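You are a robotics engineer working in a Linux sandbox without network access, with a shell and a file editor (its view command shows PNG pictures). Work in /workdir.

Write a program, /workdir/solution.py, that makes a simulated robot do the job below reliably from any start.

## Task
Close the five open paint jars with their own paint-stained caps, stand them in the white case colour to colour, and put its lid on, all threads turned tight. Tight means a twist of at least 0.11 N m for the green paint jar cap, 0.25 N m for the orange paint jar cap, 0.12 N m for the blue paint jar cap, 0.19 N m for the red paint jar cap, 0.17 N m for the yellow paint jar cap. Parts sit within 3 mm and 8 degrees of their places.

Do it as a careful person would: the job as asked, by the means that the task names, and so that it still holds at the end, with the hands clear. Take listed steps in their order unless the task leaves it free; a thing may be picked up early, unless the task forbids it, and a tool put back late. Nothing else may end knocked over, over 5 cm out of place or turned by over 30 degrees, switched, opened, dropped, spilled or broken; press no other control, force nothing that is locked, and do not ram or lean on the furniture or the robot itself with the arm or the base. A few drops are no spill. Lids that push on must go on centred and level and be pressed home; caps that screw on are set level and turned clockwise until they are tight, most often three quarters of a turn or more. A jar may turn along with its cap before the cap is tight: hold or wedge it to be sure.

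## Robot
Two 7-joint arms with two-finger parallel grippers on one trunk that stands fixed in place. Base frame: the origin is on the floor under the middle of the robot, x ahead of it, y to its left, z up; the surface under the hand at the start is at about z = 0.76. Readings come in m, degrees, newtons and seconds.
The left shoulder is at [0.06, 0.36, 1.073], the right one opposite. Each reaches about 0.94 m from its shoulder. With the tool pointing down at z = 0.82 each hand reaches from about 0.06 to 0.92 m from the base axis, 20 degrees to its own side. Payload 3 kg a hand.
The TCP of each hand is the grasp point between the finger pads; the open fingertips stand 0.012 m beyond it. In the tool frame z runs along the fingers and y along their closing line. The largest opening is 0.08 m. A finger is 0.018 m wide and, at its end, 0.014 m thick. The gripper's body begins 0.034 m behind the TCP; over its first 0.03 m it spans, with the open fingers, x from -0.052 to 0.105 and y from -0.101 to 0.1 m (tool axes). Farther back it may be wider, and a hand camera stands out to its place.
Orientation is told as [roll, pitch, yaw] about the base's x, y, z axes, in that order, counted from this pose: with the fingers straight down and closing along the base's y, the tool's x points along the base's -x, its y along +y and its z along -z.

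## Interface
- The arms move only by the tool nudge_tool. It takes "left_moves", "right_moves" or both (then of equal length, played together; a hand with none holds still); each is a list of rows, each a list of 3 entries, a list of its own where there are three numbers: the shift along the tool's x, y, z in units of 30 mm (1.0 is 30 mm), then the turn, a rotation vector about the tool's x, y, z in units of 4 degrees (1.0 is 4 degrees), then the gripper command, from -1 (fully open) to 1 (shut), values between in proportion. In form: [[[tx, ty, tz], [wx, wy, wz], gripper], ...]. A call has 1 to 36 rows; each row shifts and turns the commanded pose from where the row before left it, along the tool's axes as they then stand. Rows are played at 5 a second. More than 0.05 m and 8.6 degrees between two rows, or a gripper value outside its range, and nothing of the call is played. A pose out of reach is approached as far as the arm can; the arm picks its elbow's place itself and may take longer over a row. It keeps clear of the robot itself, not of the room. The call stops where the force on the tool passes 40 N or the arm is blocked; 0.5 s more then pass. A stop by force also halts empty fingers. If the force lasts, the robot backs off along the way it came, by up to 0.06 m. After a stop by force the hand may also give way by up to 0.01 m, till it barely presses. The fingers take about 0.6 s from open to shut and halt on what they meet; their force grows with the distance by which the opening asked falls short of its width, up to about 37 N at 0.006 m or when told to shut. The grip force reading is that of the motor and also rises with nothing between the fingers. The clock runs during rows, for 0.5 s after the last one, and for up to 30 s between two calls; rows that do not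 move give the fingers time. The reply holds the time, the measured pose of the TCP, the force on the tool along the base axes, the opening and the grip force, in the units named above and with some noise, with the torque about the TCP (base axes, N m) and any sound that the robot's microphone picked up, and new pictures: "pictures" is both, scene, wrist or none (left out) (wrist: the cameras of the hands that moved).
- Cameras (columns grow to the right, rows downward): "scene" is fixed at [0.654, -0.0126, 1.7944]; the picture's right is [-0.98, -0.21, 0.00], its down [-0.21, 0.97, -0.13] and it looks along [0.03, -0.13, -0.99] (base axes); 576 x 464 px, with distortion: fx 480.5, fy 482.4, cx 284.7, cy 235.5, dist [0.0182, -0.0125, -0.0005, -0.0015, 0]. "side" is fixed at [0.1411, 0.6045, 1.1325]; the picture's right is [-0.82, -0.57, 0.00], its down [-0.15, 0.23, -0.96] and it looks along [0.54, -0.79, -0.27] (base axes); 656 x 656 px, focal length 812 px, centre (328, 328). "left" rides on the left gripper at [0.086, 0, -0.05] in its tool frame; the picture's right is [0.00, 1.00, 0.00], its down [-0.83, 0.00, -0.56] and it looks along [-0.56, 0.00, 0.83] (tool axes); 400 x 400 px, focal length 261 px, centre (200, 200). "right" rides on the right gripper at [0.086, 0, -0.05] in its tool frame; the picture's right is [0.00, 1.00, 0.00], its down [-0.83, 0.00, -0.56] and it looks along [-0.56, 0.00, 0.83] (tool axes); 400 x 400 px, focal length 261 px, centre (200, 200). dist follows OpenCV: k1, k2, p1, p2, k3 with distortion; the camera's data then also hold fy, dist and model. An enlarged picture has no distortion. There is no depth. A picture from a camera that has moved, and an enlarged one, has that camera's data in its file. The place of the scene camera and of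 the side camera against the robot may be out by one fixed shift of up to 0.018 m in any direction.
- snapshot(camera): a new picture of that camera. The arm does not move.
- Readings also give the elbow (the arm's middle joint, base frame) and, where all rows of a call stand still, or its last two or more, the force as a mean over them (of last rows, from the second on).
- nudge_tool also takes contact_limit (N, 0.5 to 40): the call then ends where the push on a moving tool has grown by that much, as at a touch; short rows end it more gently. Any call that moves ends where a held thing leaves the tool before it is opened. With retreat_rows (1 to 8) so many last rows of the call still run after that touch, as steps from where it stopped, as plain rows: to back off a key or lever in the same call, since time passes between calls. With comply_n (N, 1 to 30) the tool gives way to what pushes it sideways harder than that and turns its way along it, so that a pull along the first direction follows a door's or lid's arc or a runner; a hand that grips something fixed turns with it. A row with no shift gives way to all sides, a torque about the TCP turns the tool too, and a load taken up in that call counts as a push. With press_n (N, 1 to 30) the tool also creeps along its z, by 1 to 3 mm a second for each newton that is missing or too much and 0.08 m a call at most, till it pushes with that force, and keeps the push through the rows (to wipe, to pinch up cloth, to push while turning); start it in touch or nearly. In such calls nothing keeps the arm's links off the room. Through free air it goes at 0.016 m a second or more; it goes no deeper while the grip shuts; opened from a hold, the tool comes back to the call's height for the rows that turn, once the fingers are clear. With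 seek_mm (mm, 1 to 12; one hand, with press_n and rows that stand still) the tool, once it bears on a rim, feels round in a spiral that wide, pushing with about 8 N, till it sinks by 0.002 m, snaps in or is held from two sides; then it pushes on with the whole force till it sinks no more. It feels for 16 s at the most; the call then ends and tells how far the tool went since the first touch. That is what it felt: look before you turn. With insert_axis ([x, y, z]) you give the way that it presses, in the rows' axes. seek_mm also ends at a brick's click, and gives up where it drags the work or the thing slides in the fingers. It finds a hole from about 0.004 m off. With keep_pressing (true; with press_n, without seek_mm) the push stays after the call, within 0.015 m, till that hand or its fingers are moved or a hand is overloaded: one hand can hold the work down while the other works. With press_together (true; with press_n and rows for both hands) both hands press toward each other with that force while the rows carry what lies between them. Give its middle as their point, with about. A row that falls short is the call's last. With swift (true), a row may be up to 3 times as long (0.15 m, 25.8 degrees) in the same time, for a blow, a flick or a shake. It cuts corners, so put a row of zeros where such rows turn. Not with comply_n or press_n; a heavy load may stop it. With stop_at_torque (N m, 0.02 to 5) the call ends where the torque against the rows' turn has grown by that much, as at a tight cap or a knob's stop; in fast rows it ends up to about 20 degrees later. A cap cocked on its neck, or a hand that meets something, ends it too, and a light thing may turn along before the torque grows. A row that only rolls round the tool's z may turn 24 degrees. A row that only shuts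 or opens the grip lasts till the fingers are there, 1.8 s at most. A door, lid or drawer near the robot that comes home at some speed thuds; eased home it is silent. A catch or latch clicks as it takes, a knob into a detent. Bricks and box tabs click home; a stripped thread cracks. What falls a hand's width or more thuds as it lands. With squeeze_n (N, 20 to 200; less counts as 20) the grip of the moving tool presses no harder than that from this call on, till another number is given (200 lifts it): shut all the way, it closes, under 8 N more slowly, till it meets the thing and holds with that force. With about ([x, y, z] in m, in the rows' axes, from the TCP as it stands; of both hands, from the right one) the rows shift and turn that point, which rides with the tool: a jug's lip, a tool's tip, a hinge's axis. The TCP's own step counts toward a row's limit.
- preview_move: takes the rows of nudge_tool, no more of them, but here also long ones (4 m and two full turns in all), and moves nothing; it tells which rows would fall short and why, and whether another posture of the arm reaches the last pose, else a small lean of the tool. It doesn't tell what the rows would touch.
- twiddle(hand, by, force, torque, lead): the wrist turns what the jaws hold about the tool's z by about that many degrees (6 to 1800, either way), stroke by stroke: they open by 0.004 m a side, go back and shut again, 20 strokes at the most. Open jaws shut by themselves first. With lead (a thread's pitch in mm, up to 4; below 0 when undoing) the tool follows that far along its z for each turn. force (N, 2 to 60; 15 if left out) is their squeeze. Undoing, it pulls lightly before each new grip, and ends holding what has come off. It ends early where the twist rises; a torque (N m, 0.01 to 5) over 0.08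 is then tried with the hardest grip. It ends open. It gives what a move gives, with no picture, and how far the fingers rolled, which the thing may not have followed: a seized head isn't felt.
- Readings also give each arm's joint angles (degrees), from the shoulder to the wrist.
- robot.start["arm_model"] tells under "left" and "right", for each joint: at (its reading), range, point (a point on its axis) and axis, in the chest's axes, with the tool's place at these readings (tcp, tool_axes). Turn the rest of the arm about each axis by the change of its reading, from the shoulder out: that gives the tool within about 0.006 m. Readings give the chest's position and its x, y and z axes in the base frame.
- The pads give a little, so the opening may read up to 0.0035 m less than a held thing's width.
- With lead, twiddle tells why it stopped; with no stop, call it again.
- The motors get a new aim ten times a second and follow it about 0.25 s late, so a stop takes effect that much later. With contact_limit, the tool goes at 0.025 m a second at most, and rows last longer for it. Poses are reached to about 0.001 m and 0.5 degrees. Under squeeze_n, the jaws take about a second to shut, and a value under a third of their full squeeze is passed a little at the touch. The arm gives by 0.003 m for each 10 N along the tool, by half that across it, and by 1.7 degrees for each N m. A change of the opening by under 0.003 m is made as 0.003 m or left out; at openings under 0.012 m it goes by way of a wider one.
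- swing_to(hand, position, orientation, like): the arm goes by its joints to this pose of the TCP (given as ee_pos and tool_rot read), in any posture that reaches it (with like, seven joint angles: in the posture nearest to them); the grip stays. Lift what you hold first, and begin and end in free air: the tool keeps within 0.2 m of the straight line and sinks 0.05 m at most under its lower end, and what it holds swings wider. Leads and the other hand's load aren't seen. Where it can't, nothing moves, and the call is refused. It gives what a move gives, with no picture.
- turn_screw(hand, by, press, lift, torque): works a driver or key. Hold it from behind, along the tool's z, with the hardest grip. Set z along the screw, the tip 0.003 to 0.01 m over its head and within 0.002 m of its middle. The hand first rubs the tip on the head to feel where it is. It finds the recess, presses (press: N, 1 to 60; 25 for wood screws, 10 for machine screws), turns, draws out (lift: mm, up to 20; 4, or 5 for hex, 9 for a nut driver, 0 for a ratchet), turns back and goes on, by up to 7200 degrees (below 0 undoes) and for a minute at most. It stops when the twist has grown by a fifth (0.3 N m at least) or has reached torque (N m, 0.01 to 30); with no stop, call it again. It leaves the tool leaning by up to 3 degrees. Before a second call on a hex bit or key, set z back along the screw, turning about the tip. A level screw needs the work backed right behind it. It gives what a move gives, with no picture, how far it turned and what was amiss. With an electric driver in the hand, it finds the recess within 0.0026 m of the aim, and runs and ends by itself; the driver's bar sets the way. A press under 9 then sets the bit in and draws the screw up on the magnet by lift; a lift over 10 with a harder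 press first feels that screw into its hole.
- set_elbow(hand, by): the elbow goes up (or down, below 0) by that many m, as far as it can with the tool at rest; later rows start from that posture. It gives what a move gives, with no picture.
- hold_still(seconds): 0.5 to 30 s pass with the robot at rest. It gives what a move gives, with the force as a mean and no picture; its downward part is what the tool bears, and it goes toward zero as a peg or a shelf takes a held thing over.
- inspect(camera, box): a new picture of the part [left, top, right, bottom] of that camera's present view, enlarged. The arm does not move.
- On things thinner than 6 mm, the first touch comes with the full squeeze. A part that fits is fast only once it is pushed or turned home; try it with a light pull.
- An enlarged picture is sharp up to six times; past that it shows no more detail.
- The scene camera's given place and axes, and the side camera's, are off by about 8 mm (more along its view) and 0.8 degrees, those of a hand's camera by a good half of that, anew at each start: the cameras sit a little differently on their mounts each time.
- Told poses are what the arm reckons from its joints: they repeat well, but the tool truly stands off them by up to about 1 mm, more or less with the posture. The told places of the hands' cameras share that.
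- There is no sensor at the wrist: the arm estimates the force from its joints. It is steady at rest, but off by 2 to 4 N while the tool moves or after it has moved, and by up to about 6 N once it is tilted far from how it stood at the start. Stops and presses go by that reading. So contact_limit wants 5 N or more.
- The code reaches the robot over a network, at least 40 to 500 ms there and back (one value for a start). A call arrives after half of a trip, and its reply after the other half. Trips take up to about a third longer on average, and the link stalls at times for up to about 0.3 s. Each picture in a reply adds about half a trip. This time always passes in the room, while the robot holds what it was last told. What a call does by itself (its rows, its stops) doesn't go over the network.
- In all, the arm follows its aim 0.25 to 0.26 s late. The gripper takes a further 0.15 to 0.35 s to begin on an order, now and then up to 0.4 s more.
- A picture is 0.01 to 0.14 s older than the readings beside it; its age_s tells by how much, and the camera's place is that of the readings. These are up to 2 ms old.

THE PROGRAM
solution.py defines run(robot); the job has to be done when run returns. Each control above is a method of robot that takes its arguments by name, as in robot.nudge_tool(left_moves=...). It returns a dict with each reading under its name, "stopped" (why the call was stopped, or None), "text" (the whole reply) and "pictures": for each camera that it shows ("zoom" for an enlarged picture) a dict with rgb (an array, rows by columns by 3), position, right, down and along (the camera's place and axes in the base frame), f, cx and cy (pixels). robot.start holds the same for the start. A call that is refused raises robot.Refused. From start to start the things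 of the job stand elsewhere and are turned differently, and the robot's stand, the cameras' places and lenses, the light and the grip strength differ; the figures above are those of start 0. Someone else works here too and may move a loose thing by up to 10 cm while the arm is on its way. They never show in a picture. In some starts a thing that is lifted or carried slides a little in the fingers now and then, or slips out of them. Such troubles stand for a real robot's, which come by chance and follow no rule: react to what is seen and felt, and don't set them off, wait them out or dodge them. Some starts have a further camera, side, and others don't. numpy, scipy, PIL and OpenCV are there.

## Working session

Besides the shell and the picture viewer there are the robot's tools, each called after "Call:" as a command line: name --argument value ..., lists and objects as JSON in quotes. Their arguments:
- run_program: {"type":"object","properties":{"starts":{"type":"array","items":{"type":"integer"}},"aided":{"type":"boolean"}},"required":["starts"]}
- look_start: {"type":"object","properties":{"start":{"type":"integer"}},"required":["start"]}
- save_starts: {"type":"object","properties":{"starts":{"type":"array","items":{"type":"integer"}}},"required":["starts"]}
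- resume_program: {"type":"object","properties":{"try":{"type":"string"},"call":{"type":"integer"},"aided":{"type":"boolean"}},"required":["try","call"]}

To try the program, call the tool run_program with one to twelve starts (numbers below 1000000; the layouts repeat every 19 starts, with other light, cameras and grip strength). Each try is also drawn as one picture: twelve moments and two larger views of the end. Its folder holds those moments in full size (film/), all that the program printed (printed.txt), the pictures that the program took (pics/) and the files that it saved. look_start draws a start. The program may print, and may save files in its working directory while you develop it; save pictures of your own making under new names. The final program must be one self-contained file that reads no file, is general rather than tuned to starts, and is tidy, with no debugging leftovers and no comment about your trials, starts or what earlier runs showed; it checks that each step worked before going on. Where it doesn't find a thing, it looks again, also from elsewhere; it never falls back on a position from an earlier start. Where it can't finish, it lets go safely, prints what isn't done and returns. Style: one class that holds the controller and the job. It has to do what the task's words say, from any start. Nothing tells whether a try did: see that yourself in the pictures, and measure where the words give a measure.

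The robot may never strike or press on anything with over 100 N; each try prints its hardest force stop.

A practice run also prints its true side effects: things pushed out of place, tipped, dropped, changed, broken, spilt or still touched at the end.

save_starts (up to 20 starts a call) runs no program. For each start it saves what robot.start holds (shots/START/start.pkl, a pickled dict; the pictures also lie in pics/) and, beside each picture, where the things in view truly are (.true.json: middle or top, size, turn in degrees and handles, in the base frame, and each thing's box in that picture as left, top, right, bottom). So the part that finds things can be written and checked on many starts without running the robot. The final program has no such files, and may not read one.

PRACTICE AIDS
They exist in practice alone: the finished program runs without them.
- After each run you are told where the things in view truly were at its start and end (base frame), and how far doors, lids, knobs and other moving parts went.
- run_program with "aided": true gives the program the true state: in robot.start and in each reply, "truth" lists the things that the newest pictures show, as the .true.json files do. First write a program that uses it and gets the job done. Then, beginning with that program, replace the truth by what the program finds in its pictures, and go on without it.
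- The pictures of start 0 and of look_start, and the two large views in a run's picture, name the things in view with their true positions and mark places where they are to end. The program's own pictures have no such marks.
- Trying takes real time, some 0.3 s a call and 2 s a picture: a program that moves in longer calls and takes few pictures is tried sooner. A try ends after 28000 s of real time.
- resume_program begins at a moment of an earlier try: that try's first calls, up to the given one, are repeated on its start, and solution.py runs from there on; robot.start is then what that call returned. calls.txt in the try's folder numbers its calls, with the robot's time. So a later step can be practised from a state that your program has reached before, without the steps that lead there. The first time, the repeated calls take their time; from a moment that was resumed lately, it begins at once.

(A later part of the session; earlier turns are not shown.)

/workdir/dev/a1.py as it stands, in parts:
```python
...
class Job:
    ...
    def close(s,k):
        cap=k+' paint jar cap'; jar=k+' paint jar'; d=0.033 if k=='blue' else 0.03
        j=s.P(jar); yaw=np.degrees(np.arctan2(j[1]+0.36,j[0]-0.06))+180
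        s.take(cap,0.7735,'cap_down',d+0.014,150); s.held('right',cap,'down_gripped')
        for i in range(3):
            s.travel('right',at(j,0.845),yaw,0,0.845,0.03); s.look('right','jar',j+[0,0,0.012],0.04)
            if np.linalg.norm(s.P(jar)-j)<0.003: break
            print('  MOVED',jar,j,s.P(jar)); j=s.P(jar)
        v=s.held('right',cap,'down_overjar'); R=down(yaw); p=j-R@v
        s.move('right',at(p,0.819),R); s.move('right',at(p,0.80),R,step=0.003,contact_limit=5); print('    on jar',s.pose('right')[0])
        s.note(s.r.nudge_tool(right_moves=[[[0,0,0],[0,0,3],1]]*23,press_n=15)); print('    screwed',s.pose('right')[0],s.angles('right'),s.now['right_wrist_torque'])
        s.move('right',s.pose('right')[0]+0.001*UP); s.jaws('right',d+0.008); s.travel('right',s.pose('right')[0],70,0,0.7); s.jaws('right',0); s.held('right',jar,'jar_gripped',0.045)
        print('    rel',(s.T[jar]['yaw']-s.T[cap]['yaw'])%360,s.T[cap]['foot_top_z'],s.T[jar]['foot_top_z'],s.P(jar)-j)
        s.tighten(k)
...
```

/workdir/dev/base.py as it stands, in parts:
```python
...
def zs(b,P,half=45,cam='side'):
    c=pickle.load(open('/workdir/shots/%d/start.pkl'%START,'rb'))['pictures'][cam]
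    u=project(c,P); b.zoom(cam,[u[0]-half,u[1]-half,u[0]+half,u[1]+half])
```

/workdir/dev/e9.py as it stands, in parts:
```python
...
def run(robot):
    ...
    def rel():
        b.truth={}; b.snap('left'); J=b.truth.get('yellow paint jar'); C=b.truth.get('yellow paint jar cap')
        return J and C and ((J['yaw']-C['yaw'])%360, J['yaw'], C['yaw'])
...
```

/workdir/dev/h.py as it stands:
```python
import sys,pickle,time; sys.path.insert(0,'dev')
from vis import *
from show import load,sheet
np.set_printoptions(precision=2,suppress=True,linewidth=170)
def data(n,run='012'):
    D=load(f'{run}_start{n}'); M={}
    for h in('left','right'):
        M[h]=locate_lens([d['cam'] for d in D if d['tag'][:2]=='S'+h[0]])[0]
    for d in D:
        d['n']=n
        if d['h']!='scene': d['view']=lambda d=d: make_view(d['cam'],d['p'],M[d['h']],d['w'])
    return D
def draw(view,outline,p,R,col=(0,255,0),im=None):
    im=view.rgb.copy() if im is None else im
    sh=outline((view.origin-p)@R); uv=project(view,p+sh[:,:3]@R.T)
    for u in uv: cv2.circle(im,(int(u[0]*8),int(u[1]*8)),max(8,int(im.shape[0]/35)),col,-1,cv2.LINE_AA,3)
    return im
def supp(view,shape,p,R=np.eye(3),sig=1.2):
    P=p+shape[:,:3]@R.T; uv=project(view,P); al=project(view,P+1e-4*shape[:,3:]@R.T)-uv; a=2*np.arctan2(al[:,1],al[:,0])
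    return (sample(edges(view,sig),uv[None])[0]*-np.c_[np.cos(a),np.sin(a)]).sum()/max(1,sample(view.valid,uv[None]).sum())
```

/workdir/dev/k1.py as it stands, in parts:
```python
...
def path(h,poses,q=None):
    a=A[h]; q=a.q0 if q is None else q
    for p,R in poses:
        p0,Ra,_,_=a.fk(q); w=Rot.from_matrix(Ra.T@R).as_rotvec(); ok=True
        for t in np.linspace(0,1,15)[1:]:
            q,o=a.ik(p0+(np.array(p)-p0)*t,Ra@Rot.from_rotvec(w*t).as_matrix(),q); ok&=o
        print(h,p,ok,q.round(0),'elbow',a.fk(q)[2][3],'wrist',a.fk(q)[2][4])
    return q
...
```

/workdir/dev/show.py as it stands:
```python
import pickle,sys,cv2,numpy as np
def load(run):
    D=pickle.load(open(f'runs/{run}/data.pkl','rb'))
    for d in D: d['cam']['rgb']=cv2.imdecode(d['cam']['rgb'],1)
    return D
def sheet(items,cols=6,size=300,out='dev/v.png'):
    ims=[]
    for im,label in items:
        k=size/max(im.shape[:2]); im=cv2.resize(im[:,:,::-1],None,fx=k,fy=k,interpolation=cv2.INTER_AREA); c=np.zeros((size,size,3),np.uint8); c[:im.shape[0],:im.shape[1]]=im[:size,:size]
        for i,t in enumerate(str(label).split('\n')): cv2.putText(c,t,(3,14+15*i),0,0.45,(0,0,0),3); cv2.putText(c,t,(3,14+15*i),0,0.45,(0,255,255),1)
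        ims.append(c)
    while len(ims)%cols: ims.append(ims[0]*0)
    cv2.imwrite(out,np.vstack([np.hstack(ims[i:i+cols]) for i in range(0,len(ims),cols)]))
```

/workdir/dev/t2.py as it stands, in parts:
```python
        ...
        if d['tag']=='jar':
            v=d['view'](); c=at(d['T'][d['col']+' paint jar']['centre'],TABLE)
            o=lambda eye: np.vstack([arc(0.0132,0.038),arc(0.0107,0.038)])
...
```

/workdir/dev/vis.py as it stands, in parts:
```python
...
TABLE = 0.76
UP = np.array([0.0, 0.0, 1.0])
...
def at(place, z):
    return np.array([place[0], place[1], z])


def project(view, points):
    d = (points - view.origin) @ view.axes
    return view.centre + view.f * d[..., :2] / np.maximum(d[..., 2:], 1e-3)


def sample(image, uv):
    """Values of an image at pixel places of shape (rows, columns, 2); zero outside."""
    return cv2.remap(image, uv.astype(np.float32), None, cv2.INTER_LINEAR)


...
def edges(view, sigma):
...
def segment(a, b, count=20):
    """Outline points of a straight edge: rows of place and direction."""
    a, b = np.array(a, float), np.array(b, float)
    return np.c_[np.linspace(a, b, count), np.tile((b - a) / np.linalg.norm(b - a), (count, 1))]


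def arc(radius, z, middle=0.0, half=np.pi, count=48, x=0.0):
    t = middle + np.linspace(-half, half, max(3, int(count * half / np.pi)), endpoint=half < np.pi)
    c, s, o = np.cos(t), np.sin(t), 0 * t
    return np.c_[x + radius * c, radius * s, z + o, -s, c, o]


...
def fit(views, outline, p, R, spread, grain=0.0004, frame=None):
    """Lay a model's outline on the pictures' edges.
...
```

View /workdir/dev/v.png

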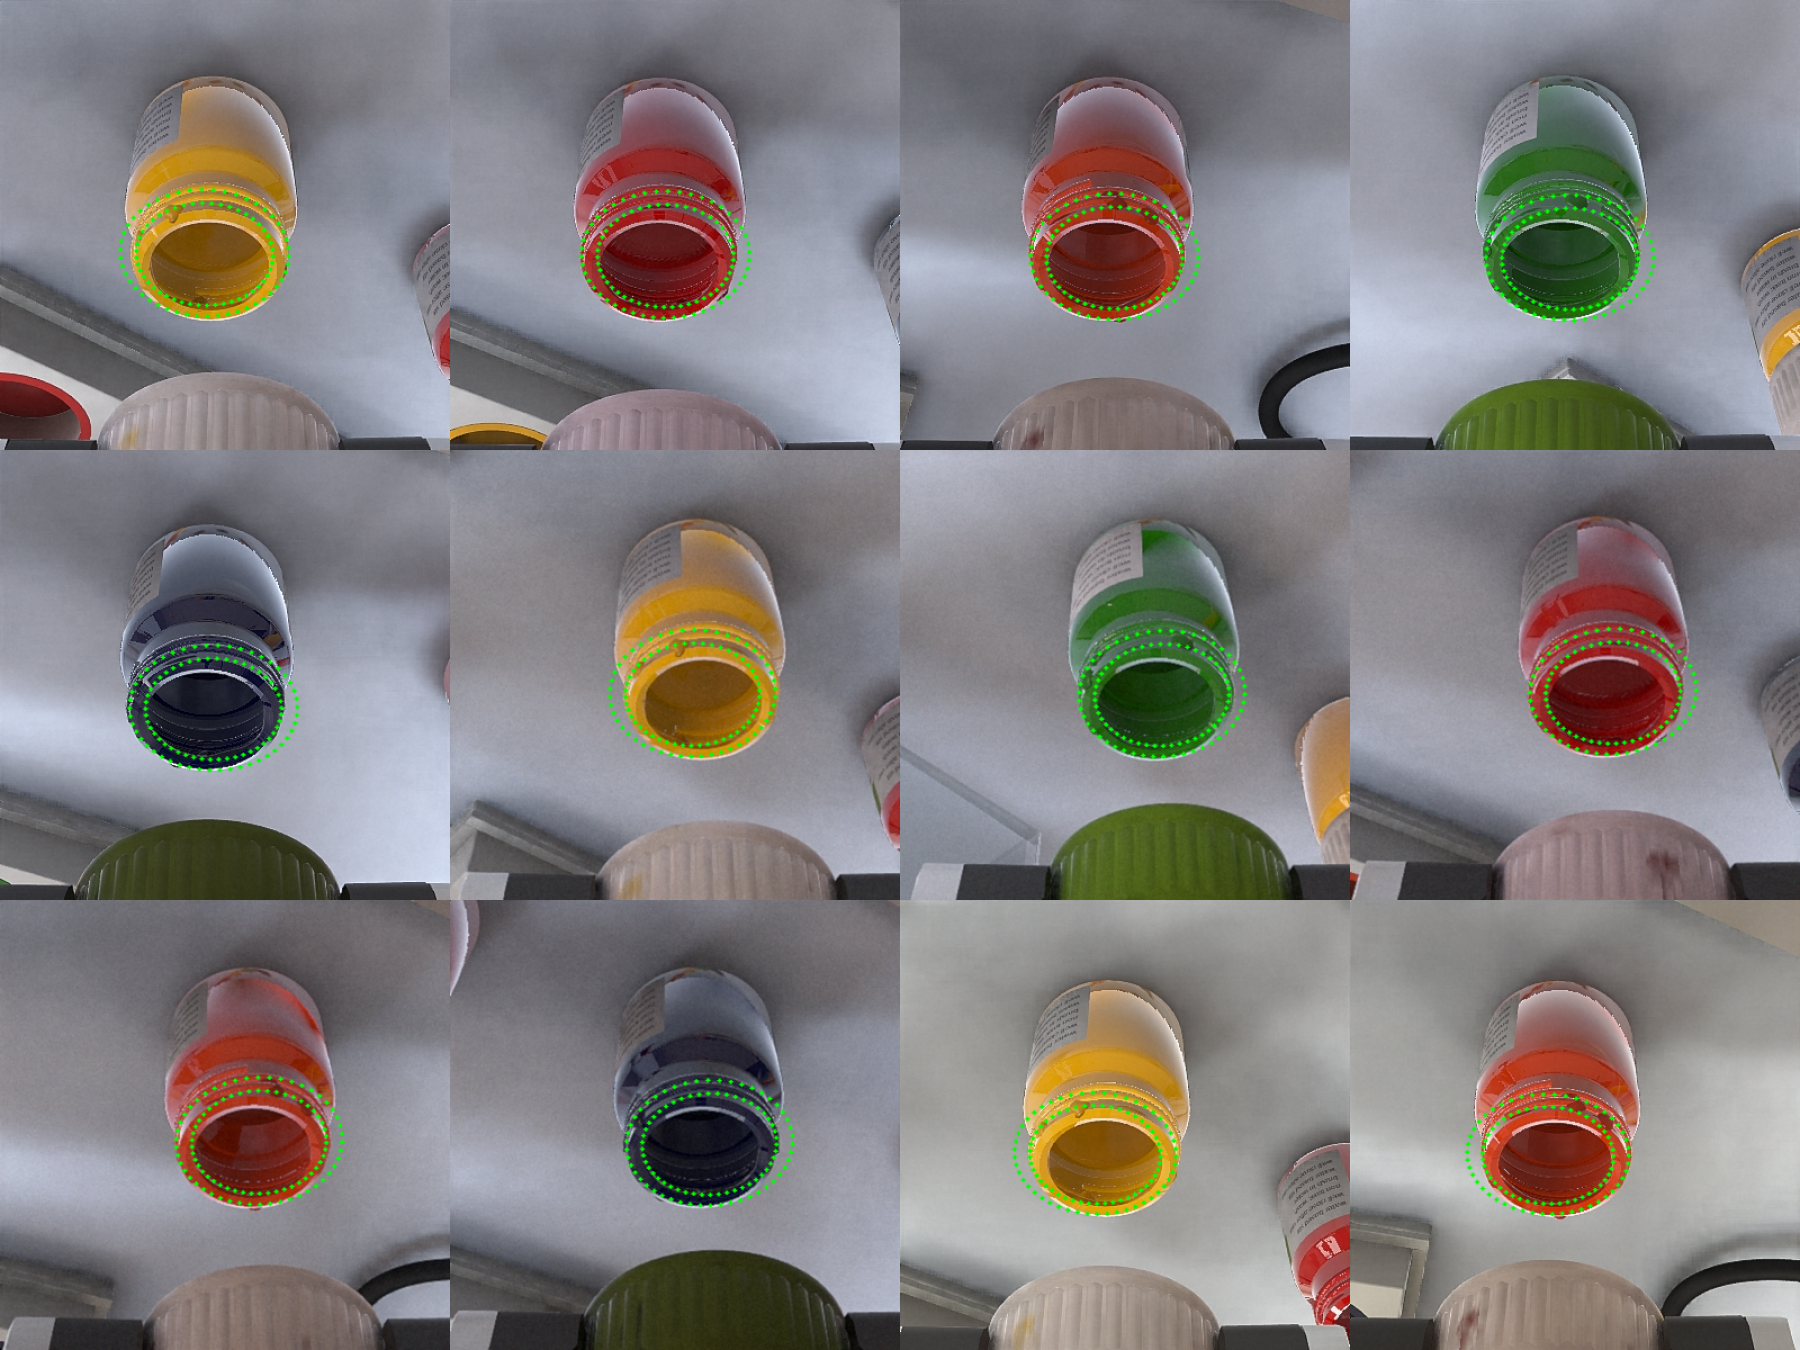

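```bash
cd /workdir && cat > dev/t3.py <<'E'
from h import *
rs=np.arange(0.006,0.020,0.0002); zs=np.arange(-0.002,0.046,0.0004)
def rzmap(v,c):
    mid=np.arctan2(*(v.origin-c)[[1,0]]); t=np.linspace(-np.pi,np.pi,40,endpoint=False)+mid
    r,z,t=np.meshgrid(rs,zs,t); P=c+np.stack([r*np.cos(t),r*np.sin(t),z],-1); T=np.stack([-np.sin(t),np.cos(t),0*t],-1)
    uv=project(v,P); al=project(v,P+1e-4*T)-uv; a=2*np.arctan2(al[...,1],al[...,0])
    e=sample(edges(v,1.5),uv.reshape(-1,40,2)).reshape(uv.shape); s=-(e[...,0]*np.cos(a)+e[...,1]*np.sin(a))
    return np.stack([s.mean(2),s[...,9:32].mean(2)])
acc={}
for n in (0,1,2,3,4,5,6,8,9):
    for d in data(n):
        k=d['col']
        if d['tag'] in('jar','closed'): c=at(d['T'][k+' paint jar']['centre'],TABLE); key=d['tag']
        elif d['tag'] in('cap_up','cap_down'): c=at(d['T'][k+' paint jar cap']['centre'],TABLE); key=d['tag']
        else: continue
        if key!='jar' and k=='blue': key+='B'
        acc.setdefault(key,[]).append(rzmap(d['view'](),c))
ims=[]
for k,v in acc.items():
    A=np.mean(v,0)
    for j in(0,1):
        a=A[j]; pk=np.argwhere((a==ndimage.maximum_filter(a,7))&(a>0.33)); pk=sorted(pk.tolist(),key=lambda q:-a[q[0],q[1]])
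        print(k,['full','near'][j],[(round(float(rs[q[1]])*1e3,1),round(float(zs[q[0]])*1e3,1),round(float(a[q[0],q[1]]),2)) for q in pk[:9]])
E
python dev/t3.py
```

```text
cap_up full [(13.4, 8.4, 0.62), (14.4, 11.6, 0.6), (14.2, 0.0, 0.55), (14.8, 3.6, 0.54), (10.0, 0.4, 0.35)]
cap_up near [(14.4, 11.2, 0.61), (13.2, 7.6, 0.59), (14.2, -0.4, 0.56), (10.0, 0.0, 0.37)]
cap_down full [(13.8, 12.4, 0.54), (14.8, 0.4, 0.34)]
cap_down near [(14.8, 0.4, 0.6), (13.8, 12.8, 0.52)]
jar full [(12.0, 34.0, 0.62), (9.6, 37.6, 0.55), (11.4, 38.0, 0.54), (10.4, 30.8, 0.54), (9.2, 28.8, 0.51), (12.2, 28.8, 0.45), (8.0, 33.2, 0.44), (14.6, 25.6, 0.42), (11.0, 26.8, 0.41)]
jar near [(12.2, 34.0, 0.71), (15.2, 2.8, 0.58), (12.2, 28.8, 0.49), (9.8, 37.6, 0.49), (14.4, 25.2, 0.48), (14.8, 17.2, 0.35)]
cap_upB full [(15.0, 7.6, 0.69), (14.2, 9.2, 0.69), (16.0, 12.0, 0.61), (15.0, 13.2, 0.6), (15.6, 0.0, 0.59), (13.8, 4.0, 0.58), (10.2, 3.6, 0.58), (16.6, 4.4, 0.55), (14.0, 15.2, 0.54)]
cap_upB near [(15.4, 9.2, 0.65), (14.0, 8.4, 0.63), (14.8, 11.6, 0.61), (10.0, 2.4, 0.58), (15.2, -2.0, 0.55), (14.4, 16.0, 0.47), (12.0, -0.4, 0.42), (12.6, 11.2, 0.42)]
cap_downB full [(15.0, 12.4, 0.52)]
cap_downB near [(14.4, -2.0, 0.58), (15.6, 0.0, 0.56), (15.2, 12.8, 0.54)]
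closed full [(13.8, 42.0, 0.38)]
closed near [(14.8, 2.4, 0.61), (14.4, 26.0, 0.5), (15.0, 22.8, 0.44), (14.0, 42.0, 0.35)]
closedB full [(15.4, 41.2, 0.39), (14.6, 26.4, 0.37), (16.4, 30.8, 0.34), (12.8, 23.6, 0.34)]
closedB near [(14.0, 25.6, 0.65), (15.6, 28.0, 0.62), (14.6, 0.8, 0.55), (8.2, 17.2, 0.5), (14.2, 12.4, 0.41), (15.6, 41.6, 0.37)]
```

```bash
cd /workdir && cat >> dev/vis.py <<'E'


def wall(eye, radius, low, high):
    """The two side lines of an upright cylinder, as seen from `eye`."""
    middle, half = facing(eye, radius)
    if half < 0.5:
        return np.zeros((0, 6))
    feet = [radius * np.array([np.cos(t), np.sin(t)]) for t in (middle - half, middle + half)]
    return np.vstack([segment(at(xy, low), at(xy, high), max(3, int((high - low) / 0.002))) for xy in feet])


def facing(eye, radius):
    """Middle and half width (radians) of the side of an upright cylinder that faces `eye`."""
    return np.arctan2(eye[1], eye[0]), np.arccos(min(1.0, radius / (np.hypot(*eye[:2]) + 1e-9)))


def cap_outline(radius, z=0.0):
    """A cap whose mouth is at height z and whose closed top is above that."""
    def outline(eye):
        if eye[2] > z + 0.006:
            rings = [arc(radius - 0.0011, z + 0.0121), arc(radius - 0.0002, z, *facing(eye, radius))]
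        else:
            rings = [arc(radius - 0.0004, z), arc(radius - 0.0016, z, count=24), arc(radius - 0.0008, z + 0.012, *facing(eye, radius))]
        return np.vstack(rings + [wall(eye, radius - 0.0002, z + 0.001, z + 0.011)])
    return outline


def jar_body(eye):
    return np.vstack([arc(0.0149, 0.002, *facing(eye, 0.015)), arc(0.0145, 0.0256, *facing(eye, 0.015), count=24), wall(eye, 0.015, 0.003, 0.024)])


def open_jar(eye):
    return np.vstack([arc(0.0095, 0.038), arc(0.0114, 0.038), arc(0.0121, 0.034, *facing(eye, 0.012)), jar_body(eye)])


def closed_jar(radius):
    return lambda eye: np.vstack([cap_outline(radius, 0.0297)(eye), jar_body(eye)])
E
cat > dev/t4.py <<'E'
from h import *
rng=np.random.default_rng(0); E={}; ims=[]; FL=np.diag([1.,-1,-1])
for n in range(10):
    for d in data(n):
        k=d['col']; r=0.0165 if k=='blue' else 0.015; R=np.eye(3); tag=d['tag']
        if tag=='jar': o=open_jar; c=at(d['T'][k+' paint jar']['centre'],TABLE)
        elif tag=='closed': o=closed_jar(r); c=at(d['T'][k+' paint jar']['centre'],TABLE)
        elif tag=='cap_up': o=cap_outline(r); c=at(d['T'][k+' paint jar cap']['centre'],TABLE+0.012); R=FL
        elif tag in('cap_down','cap_set'): o=cap_outline(r); c=at(d['T'][k+' paint jar cap']['centre'],TABLE)
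        else: continue
        v=d['view'](); t=time.time(); p,R,s=fit([v],o,c+np.r_[rng.uniform(-0.004,0.004,2),0],R,[0.004,0.004,0,0,0,0])
        e=(p-c)*1000; f=v.R[:,0]*[1,1,0]; f/=np.linalg.norm(f); e=np.array([e@f,e@np.cross(UP,f)])
        E.setdefault(tag,[]).append(np.r_[e,s,time.time()-t,n]); ims.append((np.linalg.norm(e),draw(v,o,p,R),f'{n} {tag} {k}\n{e} {s:.2f}'))
for k,v in E.items():
    v=np.array(v); print(k,len(v),'mean',v[:,:4].mean(0),'sd',v[:,:3].std(0),'max',np.abs(v[:,:2]).max(0),'min sup %.2f'%v[:,2].min())
    print('   per start',np.array([v[v[:,4]==n,:2].mean(0) for n in range(10) if (v[:,4]==n).any()]).T)
ims.sort(key=lambda a:-a[0]); sheet([a[1:] for a in ims[:15]],5,360)
E
python dev/t4.py
```

```text
cap_up 48 mean [0.3  0.11 0.87 0.04] sd [0.47 0.6  0.04] max [1.72 1.36] min sup 0.78
   per start [[ 0.01  0.02  0.29  0.12  0.91  0.77  0.14  0.53  0.17  0.2 ]
 [ 0.75  0.33 -0.09 -0.07  0.85 -0.42  0.07 -0.21  0.33 -0.61]]
cap_set 46 mean [0.26 0.06 0.79 0.04] sd [0.75 0.58 0.1 ] max [1.93 1.22] min sup 0.58
   per start [[-0.04  1.15 -0.15  1.55  0.54 -0.37  0.39  0.02 -0.55 -0.16]
 [-0.14  0.04 -0.95 -0.43  0.6   0.16  0.88 -0.01  0.32  0.1 ]]
cap_down 46 mean [-0.5   0.11  0.85  0.04] sd [0.61 0.59 0.05] max [2.61 1.85] min sup 0.72
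   per start [[-0.99 -0.59 -0.99 -0.45  0.1   0.07 -0.65 -0.23 -0.79 -0.27]
 [ 0.14  0.35  0.09  0.03  1.28 -0.64 -0.1   0.53 -0.14 -0.12]]
jar 46 mean [0.27 0.17 0.77 0.06] sd [0.55 0.63 0.03] max [1.77 1.81] min sup 0.68
   per start [[ 0.54  0.07 -0.02 -0.06  1.39  0.27  0.37  0.95 -0.55  0.24]
 [ 0.94  0.56 -0.24 -0.54  0.83 -0.25  0.45  1.81 -0.18 -0.35]]
closed 45 mean [-0.03  0.14  0.73  0.05] sd [0.74 0.48 0.06] max [1.78 1.54] min sup 0.59
   per start [[-0.97 -0.47  0.08 -0.28  0.35  0.99 -0.07 -0.62  0.68]
 [-0.02  0.21  0.41  0.12  0.74 -0.35 -0.03  0.34 -0.14]]
```

View /workdir/dev/v.png

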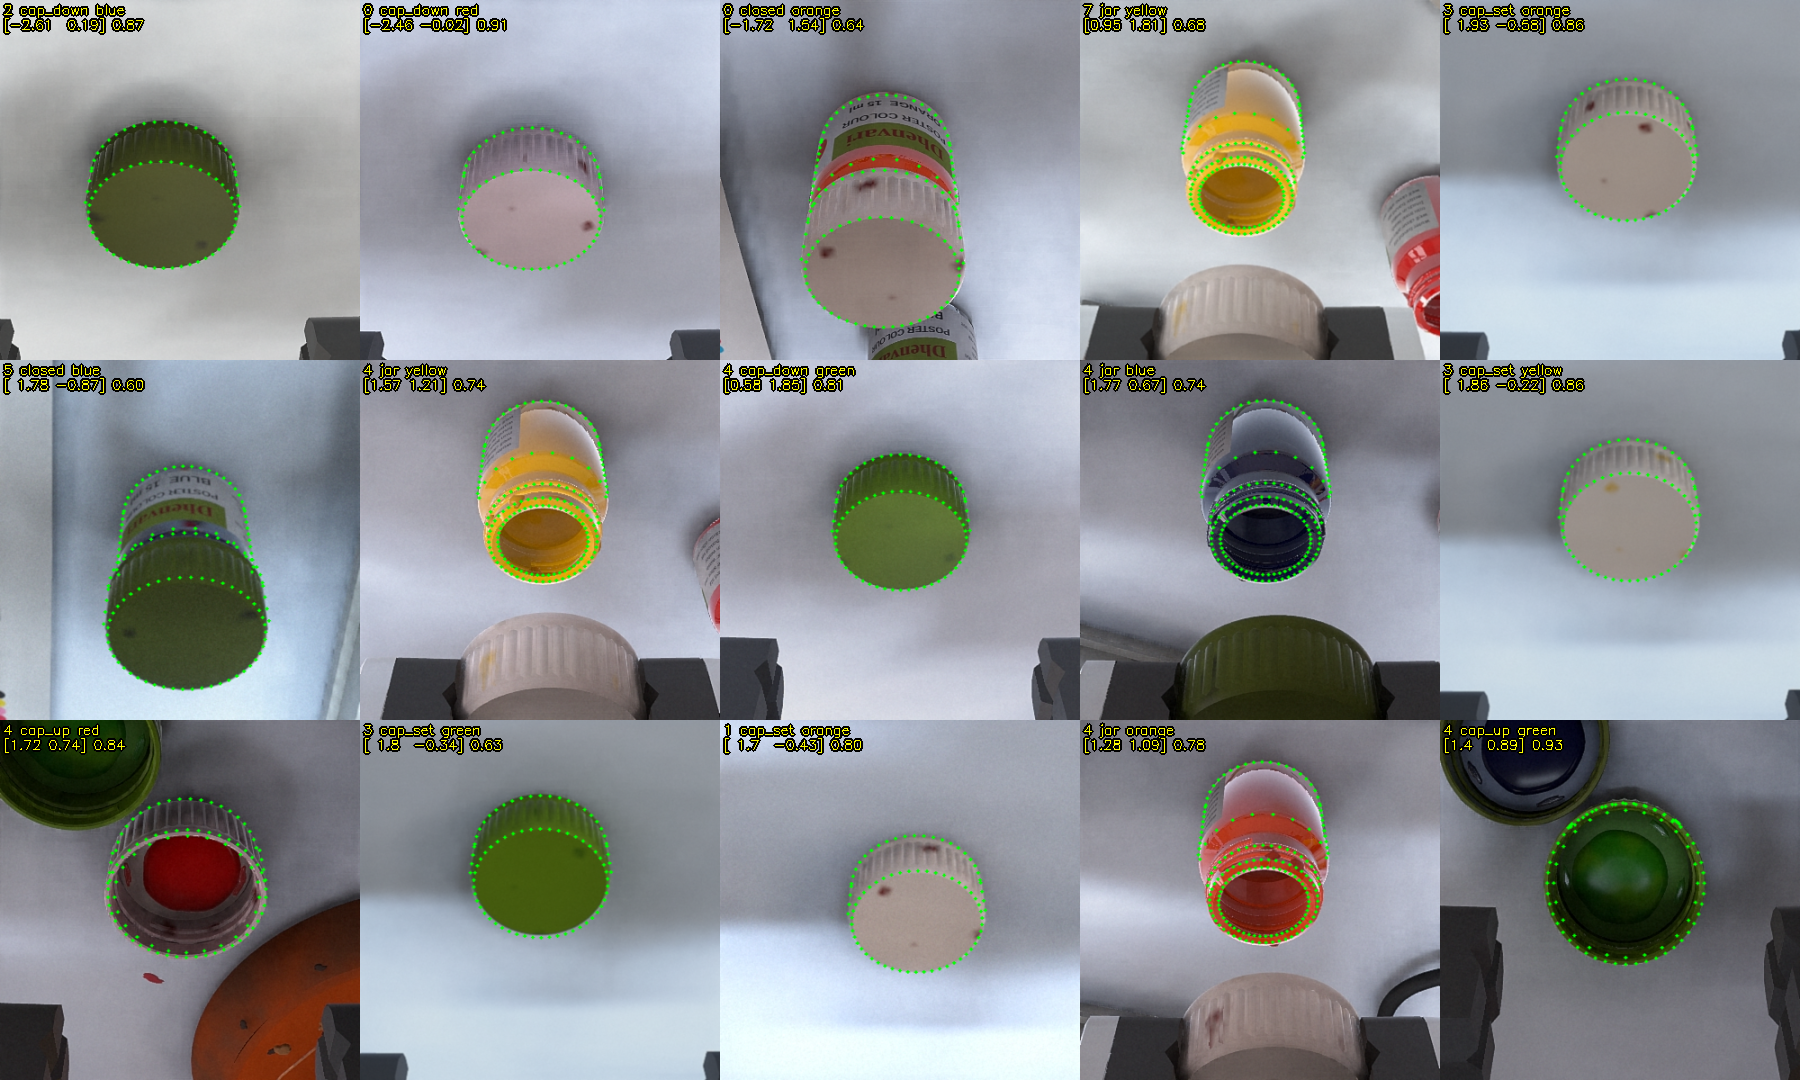

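```bash
cd /workdir && cat > dev/t5.py <<'E'
from h import *
rng=np.random.default_rng(0); E={}; ims=[]; FL=np.diag([1.,-1,-1])
for n in range(10):
    Rrel=None
    for d in data(n):
        k=d['col']; r=0.0165 if k=='blue' else 0.015; tag=d['tag']
        if tag not in('up_gripped','up_station','left_cap','down_gripped','down_overjar','jar_gripped','jar_station','jar_home','jar_well','offered'): continue
        name=k+' paint jar'+('' if tag[:4]=='jar_' else ' cap'); T=d['T'][name]; c=np.array(T['centre']); R=np.eye(3); v=d['view']()
        if tag=='up_gripped': R=FL; Rrel=v.R.T@R
        if tag=='up_station': R=v.R@Rrel; Rst=R
        if tag=='offered': R=Rst
        if name not in d['seen']: continue
        h=0.019 if tag[:4]=='jar_' else 0.006
        o=closed_jar(r) if tag[:4]=='jar_' else cap_outline(r)
        m=0.0357 if tag[:4]=='jar_' else 0.006
        oo=lambda eye: o(eye+[0,0,m])-[0,0,m,0,0,0]
        c0=c+R[:,2]*(m-h)
        p,R1,s=fit([v],oo,c0+v.R@(rng.uniform(-0.003,0.003,3)*[1,0.2,1]),Rotation.from_rotvec(v.R[:,1]*rng.uniform(-0.1,0.1)).as_matrix()@R,[0.003,0.001,0.003,1.5,7,0],frame=v.R)
        e=v.R.T@(p-R1[:,2]*(m-h)-c)*1000; w=Rotation.from_matrix(R1@R.T).as_rotvec(degrees=True)@v.R
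        E.setdefault(tag,[]).append(np.r_[e,w[:2],s,n]); ims.append((np.linalg.norm(e)+0.3*abs(w[1]),draw(v,oo,p,R1),f'{n} {tag} {k} tilt{T["tilt"]}\n{e} {s:.2f}\n{w[:2]}'))
for k,v in E.items():
    v=np.array(v); print(k,len(v),'mean',v[:,:6].mean(0),'sd',v[:,:6].std(0),'min sup %.2f'%v[:,5].min())
ims.sort(key=lambda a:-a[0]); sheet([a[1:] for a in ims[:15]],5,360)
E
python dev/t5.py
```

```text
up_gripped 48 mean [-3.97 -0.1   4.36 -0.41  1.37  0.83] sd [2.11 0.5  1.98 0.63 3.41 0.06] min sup 0.69
up_station 47 mean [-3.48  0.21  3.48 -0.13 -1.08  0.81] sd [2.77 0.47 2.77 0.7  4.   0.06] min sup 0.67
offered 47 mean [0.27 0.04 0.33 0.16 1.53 0.7 ] sd [1.18 0.52 1.23 0.66 0.67 0.05] min sup 0.58
left_cap 46 mean [ 0.53 -0.08  0.03 -0.05  1.52  0.93] sd [0.9  0.58 0.81 0.47 0.68 0.02] min sup 0.89
down_gripped 46 mean [-0.19 -0.12 -0.22 -0.11  0.94  0.89] sd [0.71 0.52 0.46 0.21 0.51 0.04] min sup 0.76
down_overjar 46 mean [ 0.63 -0.29 -0.38 -0.03  1.02  0.88] sd [0.89 0.63 0.68 0.33 0.55 0.04] min sup 0.76
jar_gripped 46 mean [ 0.78  0.11 -0.78 -0.22  0.9   0.79] sd [0.66 0.37 0.35 0.25 0.33 0.04] min sup 0.65
jar_station 46 mean [ 0.57  0.14 -0.5  -0.06  0.45  0.81] sd [0.55 0.35 0.35 0.37 0.5  0.04] min sup 0.71
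jar_home 46 mean [ 0.19  0.01 -0.21 -0.04  0.45  0.8 ] sd [0.66 0.4  0.58 0.24 0.79 0.04] min sup 0.71
jar_well 45 mean [0.37 0.19 0.14 0.02 0.49 0.8 ] sd [0.63 0.46 0.56 0.34 0.69 0.04] min sup 0.69
```

View /workdir/dev/v.png

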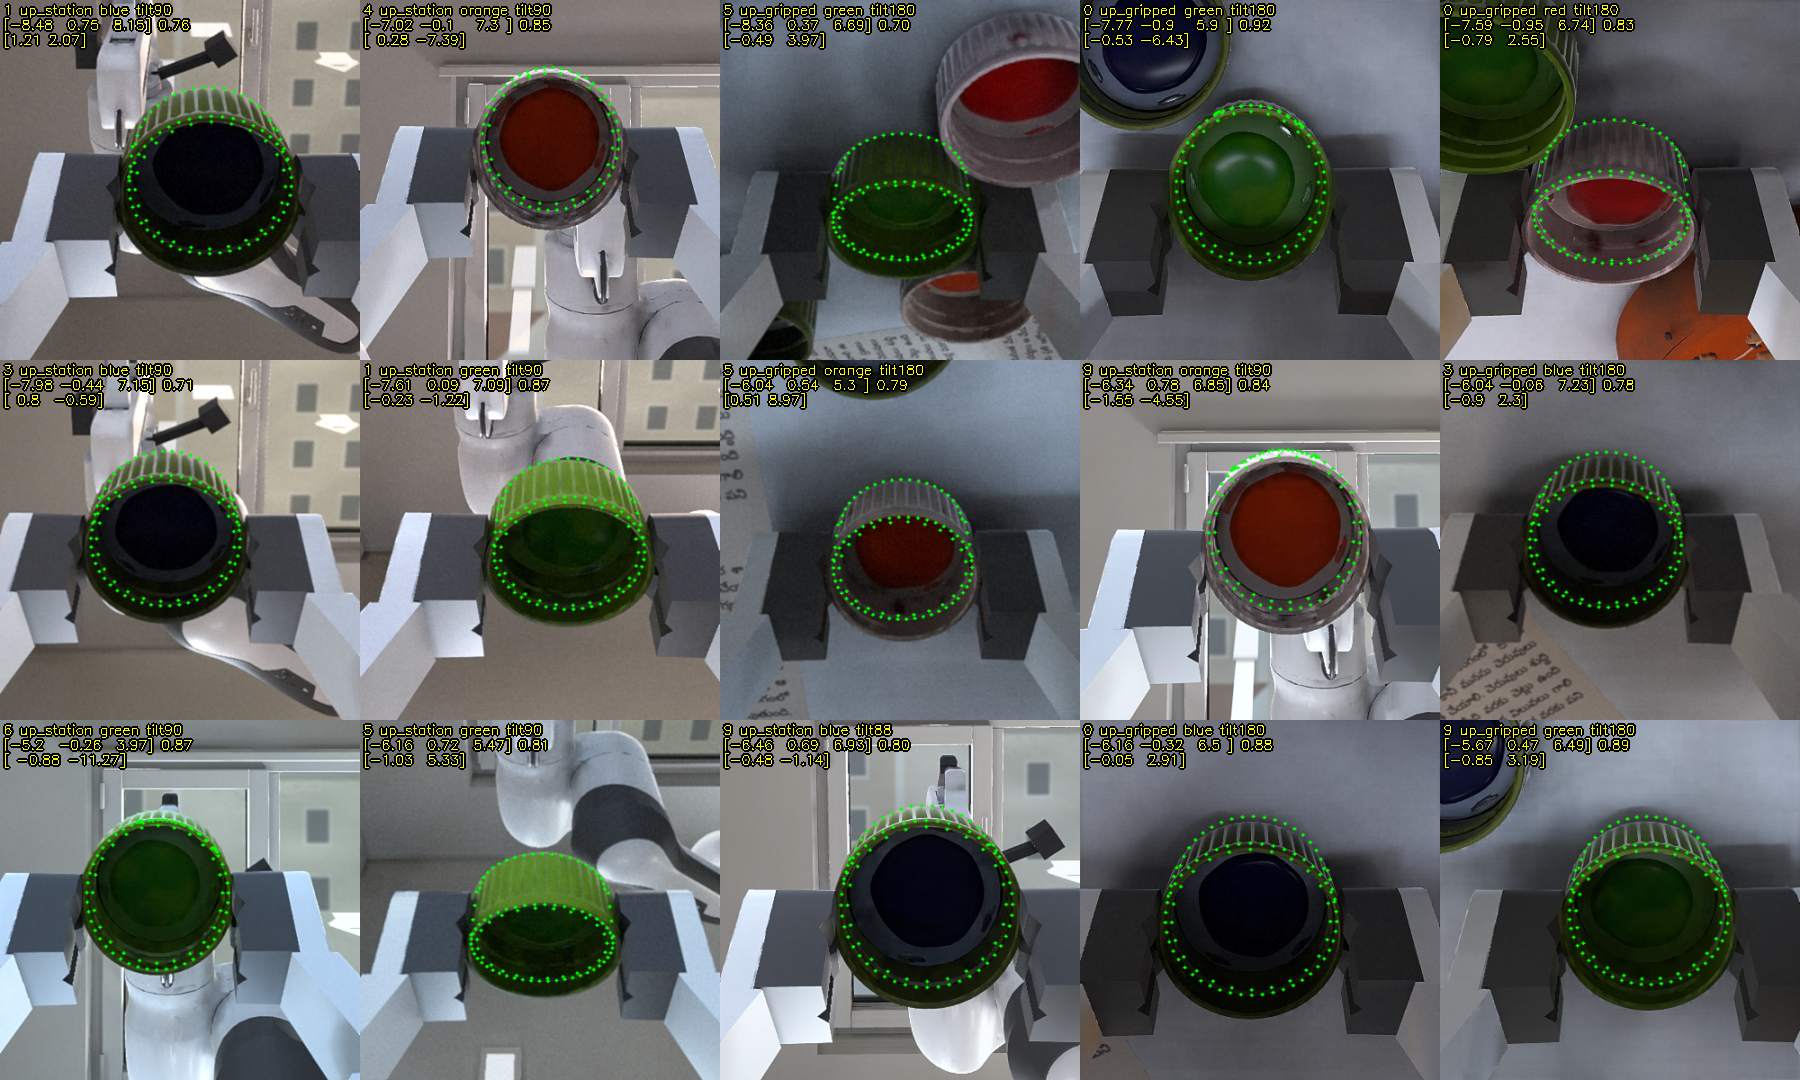

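```bash
cd /workdir && python - <<'E'
import sys,json,glob; sys.path.insert(0,'dev')
from h import *
it=[]
for n in (2,5):
    D=data(n); w=[d for d in D if d['tag']=='well']
    it+=[(d['cam']['rgb'],d['tag']) for d in [w[0],w[-1]]+[d for d in D if d['tag'] in('lid_side','lid_near','lid_gripped','lid_carried','lid_on','lid_on_side')]]
sheet(it,4,420)
for n in range(19):
    f=sorted(glob.glob(f'shots/{n}/**/*scene*.true.json',recursive=True))[0]; T=json.load(open(f)); T=T if isinstance(T,list) else T['things']; T={t['name']:t for t in T}
    J=np.array([t['centre'][:2] for k,t in T.items() if k.endswith('paint jar') and k.split()[0] in('red','blue','green','yellow','orange')]); d=np.linalg.norm(J[:,None]-J,axis=2)+np.eye(len(J))
    g=lambda k:(T[k]['centre'][:2],T[k]['yaw']) if k in T else None
    print(n,len(J),'%.3f'%d.min(),J.mean(0).round(3),g('paint case'),g('paint case lid'),g('green paint jar cap'))
E
```

```text
0 5 0.068 [ 0.67 -0.09] ([0.572, -0.085], -98.0) ([0.676, 0.177], -179.0) ([0.888, -0.333], -90.0)
1 5 0.061 [ 0.56 -0.04] ([0.456, -0.066], -90.0) ([0.469, 0.17], -93.0) ([0.788, -0.283], -90.0)
2 5 0.056 [ 0.57 -0.03] ([0.464, -0.064], -83.0) ([0.486, 0.161], -103.0) ([0.788, -0.283], -90.0)
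3 5 0.048 [0.56 0.01] ([0.47, -0.033], -83.0) ([0.46, 0.206], -61.0) ([0.788, -0.233], -90.0)
4 5 0.068 [ 0.67 -0.09] ([0.553, -0.157], 85.0) ([0.57, 0.113], -112.0) ([0.888, -0.333], -90.0)
5 5 0.057 [ 0.62 -0.04] ([0.552, -0.063], -87.0) ([0.575, 0.168], 178.0) ([0.838, -0.283], -90.0)
6 5 0.068 [ 0.61 -0.14] ([0.503, -0.165], -70.0) ([0.551, 0.06], -87.0) ([0.838, -0.383], -90.0)
7 5 0.068 [ 0.56 -0.09] ([0.465, -0.12], -76.0) ([0.473, 0.115], -92.0) ([0.788, -0.333], -90.0)
8 5 0.051 [ 0.56 -0.04] ([0.482, -0.094], 77.0) ([0.457, 0.16], -77.0) ([0.788, -0.283], -90.0)
9 5 0.065 [ 0.67 -0.14] ([0.573, -0.211], -111.0) ([0.554, 0.012], -90.0) ([0.888, -0.383], -90.0)
10 5 0.068 [ 0.56 -0.04] ([0.471, -0.098], -101.0) ([0.491, 0.162], -80.0) ([0.788, -0.283], -90.0)
11 5 0.068 [ 0.56 -0.09] ([0.457, -0.131], -85.0) ([0.47, 0.112], -104.0) ([0.788, -0.333], -90.0)
12 5 0.068 [ 0.56 -0.04] ([0.453, -0.094], -107.0) ([0.451, 0.139], -75.0) ([0.788, -0.283], -90.0)
13 5 0.062 [0.57 0.01] ([0.459, -0.055], -99.0) ([0.461, 0.217], -85.0) ([0.788, -0.233], -90.0)
14 5 0.065 [ 0.62 -0.09] ([0.529, -0.092], -94.0) ([0.599, 0.165], 176.0) ([0.838, -0.333], -90.0)
15 5 0.068 [ 0.56 -0.04] ([0.462, -0.072], -118.0) ([0.56, 0.195], -179.0) ([0.788, -0.283], -90.0)
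16 5 0.068 [0.61 0.01] ([0.508, -0.031], -105.0) ([0.622, 0.256], -180.0) ([0.838, -0.233], -90.0)
17 5 0.068 [ 0.61 -0.09] ([0.519, -0.122], -107.0) ([0.525, 0.161], -176.0) ([0.838, -0.333], -90.0)
18 5 0.060 [ 0.67 -0.09] ([0.561, -0.114], -86.0) ([0.563, 0.117], 72.0) ([0.888, -0.333], -90.0)
```

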